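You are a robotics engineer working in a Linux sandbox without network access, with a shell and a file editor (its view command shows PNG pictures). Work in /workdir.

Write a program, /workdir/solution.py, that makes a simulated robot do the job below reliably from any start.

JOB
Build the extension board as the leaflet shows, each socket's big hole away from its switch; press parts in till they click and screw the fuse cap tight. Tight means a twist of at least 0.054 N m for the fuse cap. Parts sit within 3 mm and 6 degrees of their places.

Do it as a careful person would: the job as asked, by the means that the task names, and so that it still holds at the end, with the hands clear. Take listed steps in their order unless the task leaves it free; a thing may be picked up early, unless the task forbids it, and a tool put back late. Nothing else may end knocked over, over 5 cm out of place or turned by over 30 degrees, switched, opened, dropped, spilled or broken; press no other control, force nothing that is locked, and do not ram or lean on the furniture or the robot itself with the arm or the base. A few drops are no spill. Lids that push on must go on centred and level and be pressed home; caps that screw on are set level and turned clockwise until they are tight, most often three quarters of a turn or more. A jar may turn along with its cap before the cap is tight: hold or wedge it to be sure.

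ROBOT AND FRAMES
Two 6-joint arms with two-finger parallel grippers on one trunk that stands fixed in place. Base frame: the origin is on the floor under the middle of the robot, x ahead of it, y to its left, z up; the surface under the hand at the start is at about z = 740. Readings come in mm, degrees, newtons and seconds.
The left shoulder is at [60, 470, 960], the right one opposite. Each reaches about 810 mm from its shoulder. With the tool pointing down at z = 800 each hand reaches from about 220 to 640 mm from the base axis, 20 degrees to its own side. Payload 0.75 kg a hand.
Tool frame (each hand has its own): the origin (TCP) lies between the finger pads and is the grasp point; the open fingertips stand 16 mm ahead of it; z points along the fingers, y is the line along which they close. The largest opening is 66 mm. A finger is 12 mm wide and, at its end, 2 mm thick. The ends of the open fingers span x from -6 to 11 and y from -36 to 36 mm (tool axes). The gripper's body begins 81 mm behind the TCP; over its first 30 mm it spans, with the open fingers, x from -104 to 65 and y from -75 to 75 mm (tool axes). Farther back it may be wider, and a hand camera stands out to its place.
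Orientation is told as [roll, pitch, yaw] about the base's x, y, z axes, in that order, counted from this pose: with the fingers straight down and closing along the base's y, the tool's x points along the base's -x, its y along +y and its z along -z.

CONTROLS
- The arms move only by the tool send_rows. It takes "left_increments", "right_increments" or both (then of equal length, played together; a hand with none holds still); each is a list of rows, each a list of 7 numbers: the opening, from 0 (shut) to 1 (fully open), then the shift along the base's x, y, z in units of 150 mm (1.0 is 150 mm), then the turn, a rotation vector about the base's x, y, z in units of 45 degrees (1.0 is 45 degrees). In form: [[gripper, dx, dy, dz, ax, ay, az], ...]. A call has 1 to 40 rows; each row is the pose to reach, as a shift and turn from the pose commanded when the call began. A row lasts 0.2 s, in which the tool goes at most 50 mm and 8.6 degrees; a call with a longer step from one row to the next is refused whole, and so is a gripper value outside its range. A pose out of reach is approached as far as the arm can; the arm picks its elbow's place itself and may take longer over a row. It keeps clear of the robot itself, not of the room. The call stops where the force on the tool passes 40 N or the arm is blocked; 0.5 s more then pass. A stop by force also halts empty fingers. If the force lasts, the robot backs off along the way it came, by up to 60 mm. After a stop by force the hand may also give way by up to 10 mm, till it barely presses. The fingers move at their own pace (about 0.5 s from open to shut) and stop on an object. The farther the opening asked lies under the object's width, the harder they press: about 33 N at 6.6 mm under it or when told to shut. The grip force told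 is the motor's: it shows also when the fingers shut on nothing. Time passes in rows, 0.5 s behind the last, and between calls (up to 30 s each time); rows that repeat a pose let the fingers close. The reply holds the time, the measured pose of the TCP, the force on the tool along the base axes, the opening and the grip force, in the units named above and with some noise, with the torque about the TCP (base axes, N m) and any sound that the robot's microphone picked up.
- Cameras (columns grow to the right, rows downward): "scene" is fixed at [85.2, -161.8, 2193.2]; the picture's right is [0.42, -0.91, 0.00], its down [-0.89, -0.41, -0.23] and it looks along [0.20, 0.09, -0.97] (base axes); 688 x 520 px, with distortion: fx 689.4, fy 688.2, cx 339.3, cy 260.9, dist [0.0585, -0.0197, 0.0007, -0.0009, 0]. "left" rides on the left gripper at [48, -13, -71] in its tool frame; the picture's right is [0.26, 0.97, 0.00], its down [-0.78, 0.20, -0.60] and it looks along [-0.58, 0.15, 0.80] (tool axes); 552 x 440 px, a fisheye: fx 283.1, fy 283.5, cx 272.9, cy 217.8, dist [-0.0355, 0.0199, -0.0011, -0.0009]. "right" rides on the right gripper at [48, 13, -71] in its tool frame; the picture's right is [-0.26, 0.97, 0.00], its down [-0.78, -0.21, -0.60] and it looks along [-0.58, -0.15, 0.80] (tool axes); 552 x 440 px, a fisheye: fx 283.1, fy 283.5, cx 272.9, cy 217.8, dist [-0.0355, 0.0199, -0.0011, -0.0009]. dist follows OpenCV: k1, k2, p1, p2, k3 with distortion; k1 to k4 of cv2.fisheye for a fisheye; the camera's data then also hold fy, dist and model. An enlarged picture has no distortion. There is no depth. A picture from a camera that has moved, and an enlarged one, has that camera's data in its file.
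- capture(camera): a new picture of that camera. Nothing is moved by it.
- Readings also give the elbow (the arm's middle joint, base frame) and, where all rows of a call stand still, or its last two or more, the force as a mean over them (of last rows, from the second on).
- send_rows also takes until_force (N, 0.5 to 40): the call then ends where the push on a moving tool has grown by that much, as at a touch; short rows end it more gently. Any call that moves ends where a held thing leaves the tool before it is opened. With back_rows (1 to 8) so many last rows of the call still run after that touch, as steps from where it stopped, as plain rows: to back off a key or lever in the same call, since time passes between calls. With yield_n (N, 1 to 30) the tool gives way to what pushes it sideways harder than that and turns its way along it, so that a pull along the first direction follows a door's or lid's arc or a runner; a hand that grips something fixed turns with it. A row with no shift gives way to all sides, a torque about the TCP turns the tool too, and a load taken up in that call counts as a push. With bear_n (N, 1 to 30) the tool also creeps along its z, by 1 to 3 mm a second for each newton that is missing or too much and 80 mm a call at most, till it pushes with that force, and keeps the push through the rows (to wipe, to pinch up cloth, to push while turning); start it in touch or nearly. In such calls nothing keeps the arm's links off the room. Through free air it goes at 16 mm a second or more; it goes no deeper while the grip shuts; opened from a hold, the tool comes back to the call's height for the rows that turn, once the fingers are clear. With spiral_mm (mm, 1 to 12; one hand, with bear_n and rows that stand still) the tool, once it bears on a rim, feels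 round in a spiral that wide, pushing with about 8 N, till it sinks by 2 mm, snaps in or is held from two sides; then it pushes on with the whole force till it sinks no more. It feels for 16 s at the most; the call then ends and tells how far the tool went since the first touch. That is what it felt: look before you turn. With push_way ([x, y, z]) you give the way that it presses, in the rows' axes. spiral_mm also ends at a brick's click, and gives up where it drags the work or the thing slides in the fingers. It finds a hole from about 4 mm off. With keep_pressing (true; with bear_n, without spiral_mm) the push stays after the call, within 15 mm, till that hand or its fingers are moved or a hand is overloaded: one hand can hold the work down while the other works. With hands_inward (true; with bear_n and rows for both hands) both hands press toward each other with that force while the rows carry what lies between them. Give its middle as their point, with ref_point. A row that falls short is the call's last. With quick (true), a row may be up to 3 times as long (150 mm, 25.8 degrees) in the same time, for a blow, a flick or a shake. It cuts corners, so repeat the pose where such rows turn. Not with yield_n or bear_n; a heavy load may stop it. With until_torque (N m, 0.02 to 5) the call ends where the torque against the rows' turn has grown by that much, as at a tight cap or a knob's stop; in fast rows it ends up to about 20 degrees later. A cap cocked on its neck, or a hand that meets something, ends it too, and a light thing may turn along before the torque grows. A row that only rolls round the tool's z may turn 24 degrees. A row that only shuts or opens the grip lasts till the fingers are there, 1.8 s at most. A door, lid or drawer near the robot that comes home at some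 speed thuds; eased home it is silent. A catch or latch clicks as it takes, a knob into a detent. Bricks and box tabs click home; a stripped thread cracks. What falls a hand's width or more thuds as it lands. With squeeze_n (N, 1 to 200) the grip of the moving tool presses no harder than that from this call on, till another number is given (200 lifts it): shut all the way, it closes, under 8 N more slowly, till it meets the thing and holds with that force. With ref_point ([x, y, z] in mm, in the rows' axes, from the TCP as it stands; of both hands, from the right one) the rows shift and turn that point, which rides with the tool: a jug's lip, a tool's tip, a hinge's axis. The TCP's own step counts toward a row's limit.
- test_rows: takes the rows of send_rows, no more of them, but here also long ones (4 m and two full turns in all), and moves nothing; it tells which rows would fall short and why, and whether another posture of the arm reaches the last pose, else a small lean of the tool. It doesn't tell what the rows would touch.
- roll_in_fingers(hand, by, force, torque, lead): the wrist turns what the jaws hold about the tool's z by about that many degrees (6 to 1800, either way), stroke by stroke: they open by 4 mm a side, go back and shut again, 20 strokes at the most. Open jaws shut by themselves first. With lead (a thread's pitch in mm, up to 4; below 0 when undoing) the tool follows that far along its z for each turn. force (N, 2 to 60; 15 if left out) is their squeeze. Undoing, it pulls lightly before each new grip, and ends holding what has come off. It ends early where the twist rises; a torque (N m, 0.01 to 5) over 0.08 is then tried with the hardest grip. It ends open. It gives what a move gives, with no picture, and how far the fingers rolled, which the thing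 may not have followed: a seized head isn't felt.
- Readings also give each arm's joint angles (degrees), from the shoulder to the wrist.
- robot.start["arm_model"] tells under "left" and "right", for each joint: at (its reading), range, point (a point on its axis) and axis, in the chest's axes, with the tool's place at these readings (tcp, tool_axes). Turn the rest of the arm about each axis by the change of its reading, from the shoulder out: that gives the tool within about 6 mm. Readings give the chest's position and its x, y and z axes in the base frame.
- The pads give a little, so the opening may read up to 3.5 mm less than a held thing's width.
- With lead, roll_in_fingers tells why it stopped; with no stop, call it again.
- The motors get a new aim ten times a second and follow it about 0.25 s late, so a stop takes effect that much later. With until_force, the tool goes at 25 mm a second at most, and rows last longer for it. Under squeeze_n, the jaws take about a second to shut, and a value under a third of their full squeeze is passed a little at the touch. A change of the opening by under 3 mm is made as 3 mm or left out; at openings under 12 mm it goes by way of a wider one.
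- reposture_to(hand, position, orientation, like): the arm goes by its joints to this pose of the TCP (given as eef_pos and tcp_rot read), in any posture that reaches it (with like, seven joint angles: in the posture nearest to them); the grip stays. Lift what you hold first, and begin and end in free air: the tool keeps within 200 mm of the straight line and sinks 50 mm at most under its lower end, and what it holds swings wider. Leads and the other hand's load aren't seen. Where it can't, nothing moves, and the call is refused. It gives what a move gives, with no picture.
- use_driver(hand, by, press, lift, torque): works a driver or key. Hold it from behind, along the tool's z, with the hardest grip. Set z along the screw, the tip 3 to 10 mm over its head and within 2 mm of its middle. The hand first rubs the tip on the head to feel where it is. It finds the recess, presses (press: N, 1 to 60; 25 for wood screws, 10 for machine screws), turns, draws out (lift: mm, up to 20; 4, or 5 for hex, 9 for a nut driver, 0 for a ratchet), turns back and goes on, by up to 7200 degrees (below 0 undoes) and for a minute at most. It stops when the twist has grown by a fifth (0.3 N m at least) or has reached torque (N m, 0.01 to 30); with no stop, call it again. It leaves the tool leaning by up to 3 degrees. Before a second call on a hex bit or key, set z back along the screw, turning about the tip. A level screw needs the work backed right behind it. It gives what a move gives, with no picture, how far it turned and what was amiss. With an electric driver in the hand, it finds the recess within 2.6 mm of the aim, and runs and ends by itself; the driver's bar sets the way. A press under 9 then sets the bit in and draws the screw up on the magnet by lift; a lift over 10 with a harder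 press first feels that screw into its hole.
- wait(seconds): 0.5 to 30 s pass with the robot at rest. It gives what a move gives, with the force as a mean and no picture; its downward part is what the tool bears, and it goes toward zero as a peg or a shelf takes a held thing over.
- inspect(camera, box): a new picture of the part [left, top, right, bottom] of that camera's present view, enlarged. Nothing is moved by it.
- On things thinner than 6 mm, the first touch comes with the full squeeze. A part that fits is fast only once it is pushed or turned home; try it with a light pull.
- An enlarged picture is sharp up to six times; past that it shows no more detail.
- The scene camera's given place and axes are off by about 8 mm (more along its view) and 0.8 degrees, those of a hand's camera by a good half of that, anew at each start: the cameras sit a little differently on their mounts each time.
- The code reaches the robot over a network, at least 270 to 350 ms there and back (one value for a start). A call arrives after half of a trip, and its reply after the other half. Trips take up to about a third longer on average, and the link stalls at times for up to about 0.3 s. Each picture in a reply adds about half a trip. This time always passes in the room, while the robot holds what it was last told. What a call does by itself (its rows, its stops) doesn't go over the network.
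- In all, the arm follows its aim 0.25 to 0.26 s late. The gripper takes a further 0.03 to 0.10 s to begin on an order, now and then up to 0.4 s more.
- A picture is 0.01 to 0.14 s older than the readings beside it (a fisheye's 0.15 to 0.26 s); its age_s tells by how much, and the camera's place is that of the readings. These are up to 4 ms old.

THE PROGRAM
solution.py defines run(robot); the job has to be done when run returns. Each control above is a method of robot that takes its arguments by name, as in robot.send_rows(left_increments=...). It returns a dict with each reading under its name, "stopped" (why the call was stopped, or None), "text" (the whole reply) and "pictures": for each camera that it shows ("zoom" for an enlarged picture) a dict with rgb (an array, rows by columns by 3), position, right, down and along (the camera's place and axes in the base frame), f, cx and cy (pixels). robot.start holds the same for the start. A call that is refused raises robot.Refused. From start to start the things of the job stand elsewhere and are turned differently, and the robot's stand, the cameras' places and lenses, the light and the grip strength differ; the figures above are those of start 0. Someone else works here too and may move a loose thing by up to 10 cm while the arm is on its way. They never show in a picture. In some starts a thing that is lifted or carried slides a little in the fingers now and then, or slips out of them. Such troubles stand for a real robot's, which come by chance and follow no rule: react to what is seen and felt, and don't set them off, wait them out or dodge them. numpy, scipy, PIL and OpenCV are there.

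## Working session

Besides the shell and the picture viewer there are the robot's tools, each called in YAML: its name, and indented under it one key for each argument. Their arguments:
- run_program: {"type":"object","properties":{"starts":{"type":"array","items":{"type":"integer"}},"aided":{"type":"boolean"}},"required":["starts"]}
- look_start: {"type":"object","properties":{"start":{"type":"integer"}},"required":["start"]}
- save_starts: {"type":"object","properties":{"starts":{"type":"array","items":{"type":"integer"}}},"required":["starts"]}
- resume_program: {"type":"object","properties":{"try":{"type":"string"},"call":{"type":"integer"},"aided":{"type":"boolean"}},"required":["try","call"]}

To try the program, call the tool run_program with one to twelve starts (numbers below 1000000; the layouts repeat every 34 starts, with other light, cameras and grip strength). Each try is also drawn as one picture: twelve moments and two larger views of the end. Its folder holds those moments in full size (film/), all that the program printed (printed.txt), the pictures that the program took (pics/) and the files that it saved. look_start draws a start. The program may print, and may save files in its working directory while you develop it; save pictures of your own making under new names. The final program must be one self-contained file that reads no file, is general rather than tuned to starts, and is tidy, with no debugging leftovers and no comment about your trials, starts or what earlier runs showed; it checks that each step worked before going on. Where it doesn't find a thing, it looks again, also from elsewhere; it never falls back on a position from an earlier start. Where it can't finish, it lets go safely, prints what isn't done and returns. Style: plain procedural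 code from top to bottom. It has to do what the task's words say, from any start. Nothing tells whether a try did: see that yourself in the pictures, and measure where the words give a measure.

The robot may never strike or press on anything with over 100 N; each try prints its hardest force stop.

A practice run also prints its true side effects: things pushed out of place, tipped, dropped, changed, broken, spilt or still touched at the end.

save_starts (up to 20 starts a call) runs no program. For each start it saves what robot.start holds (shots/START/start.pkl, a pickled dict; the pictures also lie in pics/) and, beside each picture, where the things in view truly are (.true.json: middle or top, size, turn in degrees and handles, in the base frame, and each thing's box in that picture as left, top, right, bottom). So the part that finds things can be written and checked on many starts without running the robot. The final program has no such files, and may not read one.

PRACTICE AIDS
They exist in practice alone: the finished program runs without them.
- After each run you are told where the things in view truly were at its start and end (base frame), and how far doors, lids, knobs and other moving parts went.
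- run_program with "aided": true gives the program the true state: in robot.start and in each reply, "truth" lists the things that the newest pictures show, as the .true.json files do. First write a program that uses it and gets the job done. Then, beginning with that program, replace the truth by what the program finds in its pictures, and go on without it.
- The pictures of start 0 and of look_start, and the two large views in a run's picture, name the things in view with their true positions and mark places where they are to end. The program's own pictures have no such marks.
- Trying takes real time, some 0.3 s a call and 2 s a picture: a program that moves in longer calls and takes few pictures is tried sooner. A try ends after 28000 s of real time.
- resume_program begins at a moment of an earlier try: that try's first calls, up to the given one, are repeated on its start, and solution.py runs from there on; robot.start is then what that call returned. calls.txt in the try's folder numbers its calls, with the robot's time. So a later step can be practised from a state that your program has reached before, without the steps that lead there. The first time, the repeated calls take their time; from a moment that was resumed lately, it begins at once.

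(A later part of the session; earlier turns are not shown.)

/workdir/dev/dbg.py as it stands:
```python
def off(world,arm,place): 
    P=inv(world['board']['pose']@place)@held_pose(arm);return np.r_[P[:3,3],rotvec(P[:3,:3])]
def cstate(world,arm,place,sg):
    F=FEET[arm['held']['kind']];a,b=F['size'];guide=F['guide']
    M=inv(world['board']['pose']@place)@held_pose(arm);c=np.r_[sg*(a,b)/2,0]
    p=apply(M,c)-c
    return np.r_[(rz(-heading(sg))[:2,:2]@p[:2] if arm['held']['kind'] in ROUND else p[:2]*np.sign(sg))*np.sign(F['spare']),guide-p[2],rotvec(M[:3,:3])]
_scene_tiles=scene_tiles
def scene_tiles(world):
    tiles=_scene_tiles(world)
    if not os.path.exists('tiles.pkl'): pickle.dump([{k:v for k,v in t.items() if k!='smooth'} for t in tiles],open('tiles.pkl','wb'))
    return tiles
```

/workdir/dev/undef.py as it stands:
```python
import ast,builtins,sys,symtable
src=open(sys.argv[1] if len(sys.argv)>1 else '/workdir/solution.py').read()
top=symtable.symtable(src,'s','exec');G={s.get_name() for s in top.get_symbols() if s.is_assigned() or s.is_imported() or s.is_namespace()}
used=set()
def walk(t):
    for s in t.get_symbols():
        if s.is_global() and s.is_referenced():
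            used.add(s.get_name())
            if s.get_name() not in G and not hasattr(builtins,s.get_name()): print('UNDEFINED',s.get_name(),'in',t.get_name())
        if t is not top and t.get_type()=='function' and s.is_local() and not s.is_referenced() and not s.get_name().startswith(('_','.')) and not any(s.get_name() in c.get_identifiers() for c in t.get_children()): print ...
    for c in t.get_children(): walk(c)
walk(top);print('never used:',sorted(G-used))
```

```bash
cd /workdir && ls && cat build.sh && wc -l src/*.py && ./build.sh dev/dbg.py && python3 dev/undef.py | grep -v unused | head
```

```text
__pycache__
build.sh
dev
mont.py
pics
runs
shots
solution.py
src
src_049
src_bak_061
src_old
start0
v
#!/bin/bash
cd /workdir; cat src/[0-9]*.py dev/tracing.py "$@" > solution.py; python3 -m py_compile solution.py
   128 src/00_base.py
    88 src/10_shapes.py
   100 src/15_parts.py
   260 src/20_vision.py
   141 src/30_arms.py
   105 src/40_looking.py
   234 src/45_finding.py
    95 src/50_clearance.py
   183 src/55_moving.py
    70 src/60_calibrating.py
   204 src/65_planning.py
   168 src/70_surveying.py
   161 src/75_handling.py
   292 src/80_inserting.py
    58 src/85_screwing.py
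   111 src/90_main.py
  2398 total
never used: ['TUNE', '_', 'grasps_of', 'rail_faces', 'restore', 'run', 'sys', 'time']
```

```bash
cd /workdir && cat src/00_base.py src/90_main.py dev/dbg.py; cat dev/sum.sh dev/lg.py
```

```text
"""Builds the extension board with two arms.

Every part is found by fitting a small solid model to enlarged pictures. The scene camera
gives the map of the table; the hand cameras guide each grasp and each insertion.
Lengths are in mm, angles in degrees, and poses are 4 x 4 matrices in the base frame.
"""
import contextlib
import itertools

import cv2
import numpy as np
from scipy.linalg import block_diag
from scipy.optimize import linprog
from scipy.spatial.transform import Rotation

cv2.setNumThreads(1)

DEG = np.pi / 180
TABLE = 740.0
HANDS = ("left", "right")
UP = np.array([0.0, 0.0, 1.0])


class Setback(Exception):
    """Something didn't go as planned: the hands are cleared and the table is looked over afresh."""


# ---------------------------------------------------------------- poses

def rot(vector):
    """Rotation matrix of a rotation vector in degrees."""
    return cv2.Rodrigues(np.asarray(vector, float) * DEG)[0]


def rotvec(R):
    return Rotation.from_matrix(R).as_rotvec() / DEG


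def turn(axis, angle):
    """Rotation about one axis. Like the functions below it, it also takes whole arrays."""
    angle = np.asarray(angle) * DEG
    R = np.zeros((*angle.shape, 3, 3))
    i, j = (axis + 1) % 3, (axis + 2) % 3
    R[..., axis, axis] = 1
    R[..., i, i] = R[..., j, j] = np.cos(angle)
    R[..., j, i] = np.sin(angle)
    R[..., i, j] = -R[..., j, i]
    return R


def rx(angle):
    return turn(0, angle)


def ry(angle):
    return turn(1, angle)


def rz(angle):
    return turn(2, angle)


def pose(R=np.eye(3), p=(0, 0, 0)):
    T = np.zeros((*np.broadcast_shapes(R.shape[:-2], np.shape(p)[:-1]), 4, 4))
    T[..., :3, :3], T[..., :3, 3], T[..., 3, 3] = R, p, 1
    return T


def at(x, y, z, yaw=0.0):
    return pose(rz(yaw), (x, y, z))


def inv(T):
    R = T[..., :3, :3].swapaxes(-1, -2)
    return pose(R, -(R @ T[..., :3, 3:])[..., 0])


def apply(T, points):
    return np.asarray(points, float) @ T[..., :3, :3].swapaxes(-1, -2) + (T[:, None, :3, 3] if T.ndim > 2 else T[:3, 3])


def shifted(T, shift):
    return pose(T[..., :3, :3], T[..., :3, 3] + shift)


def raised(T, height):
    return shifted(T, np.multiply.outer(height, UP))


def nudged(T, twist):
    """T shifted by twist[:3] and turned about its own origin by twist[3:], in base axes."""
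    return pose(rot(twist[3:]) @ T[:3, :3], T[:3, 3] + twist[:3])


def twist_to(A, B):
    """The twist that nudges A onto B."""
    return np.r_[B[:3, 3] - A[:3, 3], rotvec(B[:3, :3] @ A[:3, :3].T)]


def norm(vector):
    return float(np.linalg.norm(vector))


def angle_between(a, b):
    return np.arctan2(norm(np.cross(a, b)), np.dot(a, b)) / DEG


def wrap(angle):
    return (angle + 180) % 360 - 180


def heading(vector):
    vector = np.asarray(vector)
    return np.arctan2(vector[..., 1], vector[..., 0]) / DEG


def lever(offset):
    """Carries a twist about one point over to a point that lies at this offset from it."""
    L = np.eye(6)
    L[:3, 3:] = np.cross(np.eye(3), offset).T * DEG
    return L


def spread(shift, turn):
    """Covariance of a pose from the standard deviations of its shift and its turn."""
    return np.diag(np.r_[np.broadcast_to(shift, 3), np.broadcast_to(turn, 3)] ** 2.0)


# ---------------------------------------------------------------- the job

def get_ready(world):
    """Maps the table and calibrates both arms."""
    for postures in (PARKED, ASIDE):
        for hand, arm in world["arms"].items():
            reposture(world, arm, postures[hand])
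        try:
            survey(world, scene_view(world))
            break
        except Setback as setback:
            print(f"Looking again: {setback}.")
    else:
        raise Setback("the board and the leaflet aren't to be found")
    trace([(t["kind"], round(t["merit"], 2)) for t in world["things"]])
    for arm in world["arms"].values():
        if not persist(world, calibrate, arm):
            raise Setback(f"the {arm['hand']} arm can't be calibrated")
    world["room"] = room_heights(world)
    persist(world, remap)
    persist(world, bring_nearer)


def part_in(world, kind, place):
    """The part that is in this place already, be it put in or fallen in; None if there is none."""
    board = world["board"]["pose"]
    for thing in things_of(world, kind, STANDING):
        if thing["state"] == "seated" and norm((thing["place"] - place)[:3, 3]) < 1:
            return thing
        for T in equivalents(kind, thing["pose"]) if thing["state"] == "loose" else ():
            error = twist_to(board @ place, T)
            if norm(error[:2]) < 2 and error[2] < FEET[kind]["guide"] - 2 and norm(error[3:]) < 9:
                thing.update(state="seated", place=place, pose=board @ place, height=max(error[2], 0), clicked=False)
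                return thing
    return None


def fit_part(world, kind, place):
    """Does one step of the leaflet, going on from wherever an earlier attempt has left it."""
    thing = part_in(world, kind, place)
    if thing is None:
        arm = next((arm for arm in world["arms"].values() if arm["held"]), None)
        if arm is None:
            move = fetch(world, kind, raised(world["board"]["pose"] @ place, release_height(kind)))
            arm = move["arm"]
            arm["place"] = pose((inv(world["board"]["pose"]) @ move["to"])[:3, :3], place[:3, 3])
        thing = insert(world, arm, arm["place"])
        if kind != "cap" and is_home(world, arm, thing):
            return
    if kind == "cap":
        return screw_tight(world, thing)
    for offset in (22, -30, 74) if kind in LONG else (0, 0):
        if thing["clicked"] or is_home(world, press_with_fingertips(world, thing, offset), thing):
            return
    raise Setback(f"the {kind} doesn't go home")


def clear_hands(world, keep=()):
    """Lifts the hands off the work and puts down what they hold, but for these kinds."""
    for arm in world["arms"].values():
        if not arm["held"] and arm["grip"] == 0 and arm["opening"] > 3:
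            set_grip(world, arm, arm["opening"] + 8)
        if tool_pose(arm)[2, 3] < TABLE + 110:
            rise(world, arm)
        if arm["held"] and arm["held"]["kind"] not in keep:
            put_aside(world, arm)


def persist(world, step, *arguments):
    """True once the step is done; after each setback the hands are cleared and the map is renewed."""
    for attempt in range(8):
        try:
            if attempt:
                clear_hands(world, keep=["fuse"])
                remap(world)
            step(world, *arguments)
            return True
        except (Setback, world["robot"].Refused) as setback:
            print(f"Setback: {setback}.")
    return False


def run(robot):
    robot = Counted(robot)
    world = {"robot": robot, "arms": {hand: new_arm(robot.start, hand) for hand in HANDS}, "moves": 0}
    TRACE["world"] = world
    take_readings(world, robot.start)
    try:
        get_ready(world)
    except (Setback, robot.Refused) as setback:
        print(f"Nothing is done: {setback}.")
        return
    checkpoint(world, "cal")
    build(world, 0)


def build(world, first):
    for number, (kind, place) in list(enumerate(STEPS))[first:]:
        world["step"] = number
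        trace("=====", number, kind)
        if not persist(world, fit_part, kind, place):
            print("Not done:", ", ".join(kind for kind, _ in STEPS[number:]) + ".")
            break
        checkpoint(world, "done%d" % number)
    else:
        print("The extension board is built and its fuse cap is tight.")
    try:
        clear_hands(world)
        park(world)
    except (Setback, world["robot"].Refused) as setback:
        print(f"The hands aren't parked: {setback}.")
def off(world,arm,place): 
    P=inv(world['board']['pose']@place)@held_pose(arm);return np.r_[P[:3,3],rotvec(P[:3,:3])]
def cstate(world,arm,place,sg):
    F=FEET[arm['held']['kind']];a,b=F['size'];guide=F['guide']
    M=inv(world['board']['pose']@place)@held_pose(arm);c=np.r_[sg*(a,b)/2,0]
    p=apply(M,c)-c
    return np.r_[(rz(-heading(sg))[:2,:2]@p[:2] if arm['held']['kind'] in ROUND else p[:2]*np.sign(sg))*np.sign(F['spare']),guide-p[2],rotvec(M[:3,:3])]
_scene_tiles=scene_tiles
def scene_tiles(world):
    tiles=_scene_tiles(world)
    if not os.path.exists('tiles.pkl'): pickle.dump([{k:v for k,v in t.items() if k!='smooth'} for t in tiles],open('tiles.pkl','wb'))
    return tiles
for d in runs/$1_*; do echo "$d $(grep -E 'TRIES' $d/log.txt | sed -E 's/.*TRIES (live |neutral |earth )?(....?).* ([0-9]) *$/\2\3/' | tr '\n' ' ')"; done
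import sys,re
run,step=sys.argv[1],sys.argv[2]
skip=int(sys.argv[3]) if len(sys.argv)>3 else 0;n=int(sys.argv[4]) if len(sys.argv)>4 else 60
pat=sys.argv[5] if len(sys.argv)>5 else '.'
t=open('runs/%s/log.txt'%run).read()
t=t.split('===== %s '%step)[1].split('=====')[0] if step!='-' else t.split('=====')[0]
L=[l for l in t.split('\n') if not re.search('CHECKPOINT|corners',l) and re.search(pat,l)]
for l in L[skip:skip+n]:
    l=re.sub(r'-?\d+\.\d\d+',lambda m:'%.1f'%float(m.group()) if abs(float(m.group()))>1 else ('%.2f'%float(m.group())).replace('0.','.'),l)
    l=re.sub(r'\s+',' ',l.replace('array','').replace(',','').replace('(','').replace(')','')).replace('[ ','[').replace(' ]',']')
    print(l[:150])
print(len(L),'lines')
```

run_program:
  starts: [97,98,35,36,37,38,39,42]

```text
start 97: the program ran to its end; ended at 2291 s after 1008 calls; force stops 0; side effects: none; picture: runs/064_start97/film.png
truly, at the start (base frame, mm): board shell middle [490.0, 97.0, 757.0], turned -91.0 degrees; earth rail middle [468.0, 354.0, 748.0], turned -95.0 degrees; neutral rail middle [354.0, 398.0, 748.0], turned -88.0 degrees; live rail middle [304.0, 430.0, 748.0], turned -98.0 degrees; cartridge fuse middle [595.0, 45.0, 760.0], turned -91.0 degrees; surge guard middle [411.0, -220.0, 748.0], turned 167.0 degrees; grid frame middle [670.0, 423.0, 746.0], turned 34.0 degrees; socket module middle [389.0, 236.0, 754.0], turned 10.0 degrees; switch module middle [437.0, -406.0, 751.0], turned -71.0 degrees; socket module middle [351.0, 84.0, 754.0], turned 100.0 degrees; switch module middle [384.0, -368.0, 751.0], turned -70.0 degrees; socket module middle [364.0, -10.0, 754.0], turned 103.0 degrees; switch module middle [419.0, -281.0, 751.0],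 turned -148.0 degrees; socket module middle [314.0, -87.0, 754.0], turned 72.0 degrees; switch module middle [361.0, -278.0, 751.0], turned 127.0 degrees; charging module middle [425.0, -99.0, 751.0], turned 65.0 degrees
truly, at the end (base frame, mm): board shell middle [493.0, 93.0, 757.0], turned -92.0 degrees; earth rail middle [519.0, 72.0, 754.0], turned 88.0 degrees; neutral rail middle [492.0, 73.0, 754.0], turned 88.0 degrees; live rail middle [465.0, 74.0, 754.0], turned -92.0 degrees; cartridge fuse middle [467.0, 207.0, 796.0], turned 138.0 degrees; surge guard middle [497.0, 201.0, 754.0], turned -91.0 degrees; grid frame middle [493.0, 93.0, 775.0], turned -92.0 degrees; socket module middle [515.0, 44.0, 778.0], turned -92.0 degrees; switch module middle [465.0, 150.0, 778.0], turned 87.0 degrees; socket module middle [519.0, 148.0, 778.0], turned -92.0 degrees; switch module middle [459.0, -6.0, 778.0], turned -91.0 degrees; socket module middle [517.0, 96.0, 778.0], turned -92.0 degrees; switch module middle [463.0, 98.0, 778.0], turned 87.0 degrees; socket module middle [513.0, -8.0, 778.0], turned -92.0 degrees; switch module middle [461.0, 46.0, 778.0], turned -91.0 degrees; charging module middle [521.0, 198.0, 778.0], turned 87.0 degrees
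The extension board is built and its fuse cap is tight.

start 98: the program ran to its end; ended at 3282 s after 1304 calls; force stops 0; side effects: none; picture: runs/064_start98/film.png
truly, at the start (base frame, mm): board shell middle [439.0, 66.0, 757.0], turned -89.0 degrees; earth rail middle [478.0, 344.0, 748.0], turned -86.0 degrees; neutral rail middle [409.0, 350.0, 748.0], turned -103.0 degrees; live rail middle [246.0, 367.0, 748.0], turned -77.0 degrees; cartridge fuse middle [539.0, 32.0, 760.0], turned -94.0 degrees; surge guard middle [257.0, 9.0, 748.0], turned 38.0 degrees; grid frame middle [670.0, 428.0, 746.0], turned -4.0 degrees; socket module middle [300.0, 192.0, 754.0], turned 162.0 degrees; switch module middle [613.0, 111.0, 751.0], turned 50.0 degrees; socket module middle [283.0, 119.0, 754.0], turned -76.0 degrees; switch module middle [367.0, -211.0, 751.0], turned 176.0 degrees; socket module middle [335.0, -81.0, 754.0], turned 173.0 degrees; switch module middle [344.0, -304.0, 751.0], turned -41.0 degrees; socket module middle [313.0, -184.0, 754.0], turned 178.0 degrees; switch module middle [541.0, -47.0, 751.0], turned -38.0 degrees; charging module middle [271.0, -355.0, 751.0], turned 16.0 degrees
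truly, at the end (base frame, mm): board shell middle [444.0, 62.0, 757.0], turned -91.0 degrees; earth rail middle [471.0, 42.0, 754.0], turned 89.0 degrees; neutral rail middle [444.0, 42.0, 754.0], turned 89.0 degrees; live rail middle [417.0, 42.0, 754.0], turned 89.0 degrees; cartridge fuse middle [415.0, 175.0, 796.0], turned 132.0 degrees; surge guard middle [445.0, 170.0, 754.0], turned -91.0 degrees; grid frame middle [444.0, 62.0, 775.0], turned -91.0 degrees; socket module middle [469.0, 118.0, 778.0], turned -90.0 degrees; switch module middle [413.0, -38.0, 778.0], turned -90.0 degrees; socket module middle [468.0, 66.0, 778.0], turned -91.0 degrees; switch module middle [414.0, 66.0, 778.0], turned 88.0 degrees; socket module middle [467.0, 14.0, 778.0], turned -90.0 degrees; switch module middle [415.0, 118.0, 778.0], turned 89.0 degrees; socket module middle [467.0, -38.0, 778.0], turned -90.0 degrees; switch module middle [413.0, 14.0, 778.0], turned -90.0 degrees; charging module middle [470.0, 168.0, 778.0], turned 88.0 degrees
Setback: the frame doesn't come into a good grip.
Setback: the frame has slipped out of the fingers.
Setback: the frame doesn't come into a good grip.
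Setback: the frame doesn't come into a good grip.
Setback: the frame doesn't come into a good grip.
Setback: the frame doesn't come into a good grip.
Setback: the socket has slid in the fingers.
Setback: the socket has slipped out of the fingers.
Setback: the arm can't tilt the switch into its place.
Setback: the switch isn't where it was.
Setback: the holder isn't where it was.
The extension board is built and its fuse cap is tight.

start 35: the program ran to its end; ended at 1908 s after 876 calls; force stops 0; side effects: none; picture: runs/064_start35/film.png
truly, at the start (base frame, mm): board shell middle [385.0, 230.0, 757.0], turned -90.0 degrees; earth rail middle [551.0, 478.0, 748.0], turned -101.0 degrees; neutral rail middle [327.0, 499.0, 748.0], turned -90.0 degrees; live rail middle [262.0, 538.0, 748.0], turned 89.0 degrees; cartridge fuse middle [491.0, 177.0, 760.0], turned -86.0 degrees; surge guard middle [273.0, 113.0, 748.0], turned -87.0 degrees; grid frame middle [445.0, 535.0, 746.0], turned -90.0 degrees; socket module middle [240.0, 386.0, 754.0], turned 95.0 degrees; switch module middle [234.0, 60.0, 751.0], turned 85.0 degrees; socket module middle [269.0, 275.0, 754.0], turned 29.0 degrees; switch module middle [488.0, 84.0, 751.0], turned 138.0 degrees; socket module middle [274.0, 172.0, 754.0], turned -104.0 degrees; switch module middle [334.0, -262.0, 751.0], turned 88.0 degrees; socket module middle [314.0, 7.0, 754.0], turned -5.0 degrees; switch module middle [355.0, -198.0, 751.0], turned -18.0 degrees; charging module middle [250.0, -77.0, 751.0], turned -134.0 degrees
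truly, at the end (base frame, mm): board shell middle [383.0, 232.0, 757.0], turned -89.0 degrees; earth rail middle [410.0, 212.0, 754.0], turned -89.0 degrees; neutral rail middle [383.0, 212.0, 754.0], turned 91.0 degrees; live rail middle [356.0, 211.0, 754.0], turned -89.0 degrees; surge guard middle [381.0, 340.0, 754.0], turned -88.0 degrees; grid frame middle [383.0, 232.0, 775.0], turned -89.0 degrees; socket module middle [408.0, 132.0, 778.0], turned -89.0 degrees; switch module middle [354.0, 131.0, 778.0], turned -88.0 degrees; socket module middle [407.0, 184.0, 778.0], turned -89.0 degrees; switch module middle [353.0, 183.0, 778.0], turned -88.0 degrees; socket module middle [407.0, 236.0, 778.0], turned -89.0 degrees; switch module middle [353.0, 235.0, 778.0], turned -90.0 degrees; socket module middle [406.0, 288.0, 778.0], turned -89.0 degrees; switch module middle [352.0, 287.0, 778.0], turned -89.0 degrees; charging module middle [405.0, 338.0, 778.0], turned -88.0 degrees; pilot lamp middle [351.0, 317.0, 779.0], turned -99.0 degrees
Setback: the lamp isn't where it was.
The extension board is built and its fuse cap is tight.

start 36: the program ran to its end; ended at 2043 s after 890 calls; force stops 1, the hardest at 41 N; side effects: none; picture: runs/064_start36/film.png
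truly, at the start (base frame, mm): board shell middle [435.0, 130.0, 757.0], turned -90.0 degrees; earth rail middle [456.0, 516.0, 748.0], turned -104.0 degrees; neutral rail middle [371.0, 471.0, 748.0], turned -102.0 degrees; live rail middle [292.0, 434.0, 748.0], turned -77.0 degrees; surge guard middle [268.0, 60.0, 748.0], turned -143.0 degrees; grid frame middle [608.0, 495.0, 746.0], turned -80.0 degrees; socket module middle [330.0, 250.0, 754.0], turned 134.0 degrees; switch module middle [395.0, -213.0, 751.0], turned 169.0 degrees; socket module middle [253.0, 154.0, 754.0], turned -78.0 degrees; switch module middle [345.0, 160.0, 751.0], turned 97.0 degrees; socket module middle [547.0, 248.0, 754.0], turned -90.0 degrees; switch module middle [377.0, -281.0, 751.0], turned -20.0 degrees; socket module middle [303.0, -13.0, 754.0], turned -87.0 degrees; switch module middle [252.0, -221.0, 751.0], turned -104.0 degrees; charging module middle [316.0, -258.0, 751.0], turned 28.0 degrees; pilot lamp middle [248.0, 280.0, 747.0], turned -157.0 degrees
truly, at the end (base frame, mm): board shell middle [435.0, 128.0, 757.0], turned -91.0 degrees; earth rail middle [462.0, 107.0, 754.0], turned 89.0 degrees; neutral rail middle [435.0, 108.0, 754.0], turned -91.0 degrees; live rail middle [408.0, 108.0, 754.0], turned 89.0 degrees; surge guard middle [437.0, 236.0, 754.0], turned -92.0 degrees; grid frame middle [435.0, 128.0, 775.0], turned -91.0 degrees; socket module middle [457.0, 27.0, 778.0], turned -92.0 degrees; switch module middle [405.0, 132.0, 778.0], turned -91.0 degrees; socket module middle [460.0, 183.0, 778.0], turned -91.0 degrees; switch module middle [403.0, 28.0, 778.0], turned 88.0 degrees; socket module middle [458.0, 79.0, 778.0],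 turned -92.0 degrees; switch module middle [404.0, 80.0, 778.0], turned -90.0 degrees; socket module middle [459.0, 131.0, 778.0], turned -91.0 degrees; switch module middle [406.0, 184.0, 778.0], turned 88.0 degrees; charging module middle [461.0, 233.0, 778.0], turned 89.0 degrees; pilot lamp middle [407.0, 214.0, 779.0], turned 0.0 degrees
The extension board is built and its fuse cap is tight.

start 37: the program ran to its end; ended at 2219 s after 983 calls; force stops 1, the hardest at 42 N; side effects: none; picture: runs/064_start37/film.png
truly, at the start (base frame, mm): board shell middle [485.0, 180.0, 757.0], turned -90.0 degrees; earth rail middle [408.0, 519.0, 748.0], turned -92.0 degrees; neutral rail middle [363.0, 493.0, 748.0], turned -88.0 degrees; live rail middle [314.0, 457.0, 748.0], turned -101.0 degrees; surge guard middle [472.0, -258.0, 748.0], turned 163.0 degrees; grid frame middle [551.0, 573.0, 746.0], turned 84.0 degrees; socket module middle [604.0, 365.0, 754.0], turned -36.0 degrees; switch module middle [443.0, -131.0, 751.0], turned 41.0 degrees; socket module middle [373.0, 265.0, 754.0], turned 114.0 degrees; switch module middle [588.0, 91.0, 751.0], turned -159.0 degrees; socket module middle [329.0, 149.0, 754.0], turned -13.0 degrees; switch module middle [352.0, -316.0, 751.0], turned -67.0 degrees; socket module middle [300.0, 79.0, 754.0], turned -85.0 degrees; switch module middle [305.0, -218.0, 751.0], turned 121.0 degrees; charging module middle [382.0, -168.0, 751.0], turned -164.0 degrees; pilot lamp middle [622.0, 147.0, 747.0], turned 53.0 degrees
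truly, at the end (base frame, mm): board shell middle [487.0, 176.0, 757.0], turned -89.0 degrees; earth rail middle [515.0, 157.0, 754.0], turned 91.0 degrees; neutral rail middle [488.0, 156.0, 754.0], turned -89.0 degrees; live rail middle [461.0, 155.0, 754.0], turned -89.0 degrees; surge guard middle [485.0, 284.0, 754.0], turned -88.0 degrees; grid frame middle [487.0, 176.0, 775.0], turned -89.0 degrees; socket module middle [510.0, 233.0, 778.0], turned -89.0 degrees; switch module middle [458.0, 128.0, 778.0], turned 90.0 degrees; socket module middle [512.0, 129.0, 778.0], turned -89.0 degrees; switch module middle [459.0, 76.0, 778.0], turned -88.0 degrees; socket module middle [513.0, 77.0, 778.0], turned -89.0 degrees; switch module middle [457.0, 180.0, 778.0], turned 90.0 degrees; socket module middle [511.0, 181.0, 778.0], turned -89.0 degrees; switch module middle [456.0, 232.0, 778.0], turned 91.0 degrees; charging module middle [509.0, 283.0, 778.0], turned 91.0 degrees; pilot lamp middle [455.0, 262.0, 779.0], turned -33.0 degrees
Setback: the charger isn't where it was.
Setback: the lamp isn't where it was.
Setback: the fuse isn't where it was.
The extension board is built and its fuse cap is tight.

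start 38: the program ran to its end; ended at 2387 s after 1016 calls; force stops 1, the hardest at 43 N; side effects: none; picture: runs/064_start38/film.png
truly, at the start (base frame, mm): board shell middle [431.0, 94.0, 757.0], turned -88.0 degrees; earth rail middle [388.0, 455.0, 748.0], turned 94.0 degrees; neutral rail middle [319.0, 372.0, 748.0], turned 78.0 degrees; live rail middle [251.0, 344.0, 748.0], turned -93.0 degrees; cartridge fuse middle [549.0, 42.0, 760.0], turned -84.0 degrees; surge guard middle [337.0, -188.0, 748.0], turned 140.0 degrees; grid frame middle [502.0, 407.0, 746.0], turned -95.0 degrees; socket module middle [308.0, 0.0, 754.0], turned -20.0 degrees; switch module middle [432.0, -372.0, 751.0], turned 17.0 degrees; socket module middle [254.0, 163.0, 754.0], turned -102.0 degrees; switch module middle [440.0, -209.0, 751.0], turned -31.0 degrees; socket module middle [487.0, -107.0, 754.0], turned 86.0 degrees; switch module middle [340.0, -346.0, 751.0], turned -19.0 degrees; socket module middle [268.0, -77.0, 754.0], turned 37.0 degrees; switch module middle [274.0, -268.0, 751.0], turned -23.0 degrees; charging module middle [302.0, 93.0, 751.0], turned -173.0 degrees
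truly, at the end (base frame, mm): board shell middle [438.0, 89.0, 757.0], turned -89.0 degrees; earth rail middle [466.0, 70.0, 754.0], turned -89.0 degrees; neutral rail middle [439.0, 70.0, 754.0], turned -89.0 degrees; live rail middle [412.0, 70.0, 754.0], turned 91.0 degrees; surge guard middle [436.0, 197.0, 754.0], turned -88.0 degrees; grid frame middle [438.0, 89.0, 775.0], turned -89.0 degrees; socket module middle [461.0, 146.0, 778.0], turned -89.0 degrees; switch module middle [409.0, 41.0, 778.0], turned 90.0 degrees; socket module middle [462.0, 94.0, 778.0], turned -89.0 degrees; switch module middle [407.0, 145.0, 778.0], turned -90.0 degrees; socket module middle [463.0, -10.0, 778.0], turned -89.0 degrees; switch module middle [408.0, 93.0, 778.0], turned 90.0 degrees; socket module middle [463.0, 42.0, 778.0], turned -89.0 degrees; switch module middle [410.0, -11.0, 778.0], turned -89.0 degrees; charging module middle [461.0, 196.0, 778.0], turned 90.0 degrees; pilot lamp middle [407.0, 175.0, 779.0], turned 106.0 degrees
Setback: the switch has slid in the fingers.
The extension board is built and its fuse cap is tight.

start 39: the program ran to its end; ended at 2352 s after 1034 calls; force stops 0; side effects: none; picture: runs/064_start39/film.png
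truly, at the start (base frame, mm): board shell middle [485.0, 180.0, 757.0], turned -90.0 degrees; earth rail middle [415.0, 497.0, 748.0], turned 88.0 degrees; neutral rail middle [365.0, 462.0, 748.0], turned -95.0 degrees; live rail middle [288.0, 445.0, 748.0], turned -99.0 degrees; cartridge fuse middle [600.0, 125.0, 760.0], turned -90.0 degrees; surge guard middle [557.0, -245.0, 748.0], turned -23.0 degrees; grid frame middle [582.0, 590.0, 746.0], turned -97.0 degrees; socket module middle [489.0, 394.0, 754.0], turned -123.0 degrees; switch module middle [401.0, -230.0, 751.0], turned 4.0 degrees; socket module middle [376.0, 295.0, 754.0], turned 112.0 degrees; switch module middle [351.0, -1.0, 751.0], turned 111.0 degrees; socket module middle [308.0, 109.0, 754.0], turned -75.0 degrees; switch module middle [460.0, 11.0, 751.0], turned 167.0 degrees; socket module middle [561.0, -10.0, 754.0], turned 155.0 degrees; switch module middle [360.0, -113.0, 751.0], turned 80.0 degrees; charging module middle [401.0, -353.0, 751.0], turned 60.0 degrees
truly, at the end (base frame, mm): board shell middle [501.0, 178.0, 757.0], turned -88.0 degrees; earth rail middle [529.0, 158.0, 754.0], turned -88.0 degrees; neutral rail middle [502.0, 158.0, 754.0], turned -88.0 degrees; live rail middle [475.0, 157.0, 754.0], turned 92.0 degrees; cartridge fuse middle [468.0, 290.0, 796.0], turned 32.0 degrees; grid frame middle [501.0, 178.0, 775.0], turned -88.0 degrees; socket module middle [523.0, 235.0, 778.0], turned -88.0 degrees; switch module middle [473.0, 129.0, 778.0], turned 91.0 degrees; socket module middle [525.0, 183.0, 778.0], turned -88.0 degrees; switch module middle [469.0, 233.0, 778.0], turned -89.0 degrees; socket module middle [527.0, 131.0, 778.0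], turned -88.0 degrees; switch module middle [475.0, 77.0, 778.0], turned 92.0 degrees; socket module middle [529.0, 79.0, 778.0], turned -88.0 degrees; switch module middle [471.0, 181.0, 778.0], turned 91.0 degrees; charging module middle [522.0, 285.0, 778.0], turned -88.0 degrees; pilot lamp middle [468.0, 263.0, 779.0], turned -162.0 degrees
Setback: the left camera's views of the shell don't agree.
Setback: the switch has slid in the fingers.
The extension board is built and its fuse cap is tight.

start 42: the program ran to its end; ended at 2598 s after 1140 calls; force stops 1, the hardest at 47 N; side effects: none; picture: runs/064_start42/film.png
truly, at the start (base frame, mm): board shell middle [449.0, 159.0, 757.0], turned 87.0 degrees; earth rail middle [355.0, 379.0, 748.0], turned 86.0 degrees; neutral rail middle [309.0, 444.0, 748.0], turned -89.0 degrees; live rail middle [248.0, 433.0, 748.0], turned -89.0 degrees; surge guard middle [387.0, -276.0, 748.0], turned -150.0 degrees; grid frame middle [651.0, 450.0, 746.0], turned -17.0 degrees; socket module middle [262.0, 228.0, 754.0], turned -89.0 degrees; switch module middle [492.0, -36.0, 751.0], turned -130.0 degrees; socket module middle [333.0, 137.0, 754.0], turned -76.0 degrees; switch module middle [274.0, -316.0, 751.0], turned -89.0 degrees; socket module middle [609.0, -23.0, 754.0], turned -5.0 degrees; switch module middle [546.0, -102.0, 751.0], turned -86.0 degrees; socket module middle [324.0, -7.0, 754.0], turned 46.0 degrees; switch module middle [310.0, -181.0, 751.0], turned 55.0 degrees; charging module middle [278.0, -109.0, 751.0], turned 170.0 degrees; pilot lamp middle [258.0, 14.0, 747.0], turned -127.0 degrees
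truly, at the end (base frame, mm): board shell middle [451.0, 158.0, 757.0], turned 81.0 degrees; earth rail middle [427.0, 181.0, 754.0], turned 81.0 degrees; neutral rail middle [454.0, 178.0, 754.0], turned -99.0 degrees; live rail middle [480.0, 174.0, 754.0], turned 81.0 degrees; surge guard middle [434.0, 51.0, 754.0], turned 80.0 degrees; grid frame middle [451.0, 158.0, 775.0], turned 81.0 degrees; socket module middle [434.0, 209.0, 778.0], turned 81.0 degrees; switch module middle [495.0, 252.0, 778.0], turned 80.0 degrees; socket module middle [418.0, 106.0, 778.0], turned 81.0 degrees; switch module middle [480.0, 149.0, 778.0], turned 81.0 degrees; socket module middle [442.0, 260.0, 778.0], turned 82.0 degrees; switch module middle [488.0, 201.0, 778.0], turned 80.0 degrees; socket module middle [426.0, 158.0, 778.0], turned 81.0 degrees; switch module middle [472.0, 98.0, 778.0], turned 81.0 degrees; charging module middle [411.0, 57.0, 778.0], turned -99.0 degrees; pilot lamp middle [467.0, 68.0, 779.0], turned 128.0 degrees
Setback: the socket isn't where it was.
Setback: the surge guard lies outside its place.
Setback: the fingers don't get down round the switch.
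Setback: the cap has slid in the fingers.
The extension board is built and its fuse cap is tight.
```

```bash
cd /workdir && ls runs | tail -12 && bash dev/sum.sh 064 && ls runs/064_start42 | grep -v -E '^[op][0-9]+' | head -30
```

```text
062_start63
062_start64
062_start67
063_start6
064_start35
064_start36
064_start37
064_start38
064_start39
064_start42
064_start97
064_start98
runs/064_start35 rail1 rail1 rail1 surg1 fram2 char1 sock1 sock1 sock1 sock1 swit1 swit1 swit1 swit1 hold1 lamp1 cove1 fuse1 cap1 
runs/064_start36 rail1 rail1 rail1 surg1 fram1 char1 sock1 sock1 sock1 sock1 swit1 swit1 swit1 swit1 hold1 lamp1 cove1 fuse1 cap1 
runs/064_start37 rail1 rail1 rail1 surg1 fram1 char1 sock1 sock1 sock1 sock1 swit1 swit1 swit1 swit1 hold1 lamp1 cove1 fuse1 cap1 
runs/064_start38 rail1 rail1 rail1 surg1 fram1 char1 sock1 sock1 sock1 sock1 swit1 swit1 swit1 swit2 hold2 lamp1 cove1 fuse1 cap3 
runs/064_start39 rail1 rail1 rail1 surg2 fram1 char1 sock1 sock1 sock1 sock1 swit1 swit1 swit1 swit1 hold1 lamp1 cove1 fuse1 cap1 
runs/064_start42 rail2 rail1 rail1 surg2 surg2 fram1 char2 sock1 sock1 sock1 sock1 swit1 swit1 swit1 swit1 hold2 lamp1 cove1 fuse1 cap1 
runs/064_start97 rail2 rail1 rail1 surg1 fram1 char1 sock1 sock1 sock1 sock2 swit1 swit1 swit1 swit2 hold1 lamp1 cove3 fuse1 cap1 
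runs/064_start98 rail2 rail1 rail2 surg3 fram1 char1 sock1 sock1 sock1 sock1 swit1 swit1 swit1 swit1 hold1 lamp1 cove2 fuse1 cap1 
calls.txt
ck_above0.pkl
ck_above1.pkl
ck_above10.pkl
ck_above11.pkl
ck_above12.pkl
ck_above13.pkl
ck_above14.pkl
ck_above15.pkl
ck_above16.pkl
ck_above17.pkl
ck_above18.pkl
ck_above2.pkl
ck_above3.pkl
ck_above4.pkl
ck_above5.pkl
ck_above6.pkl
ck_above7.pkl
ck_above8.pkl
ck_above9.pkl
ck_cal.pkl
ck_done0.pkl
ck_done1.pkl
ck_done10.pkl
ck_done11.pkl
ck_done12.pkl
ck_done13.pkl
ck_done14.pkl
ck_done15.pkl
ck_done16.pkl
```

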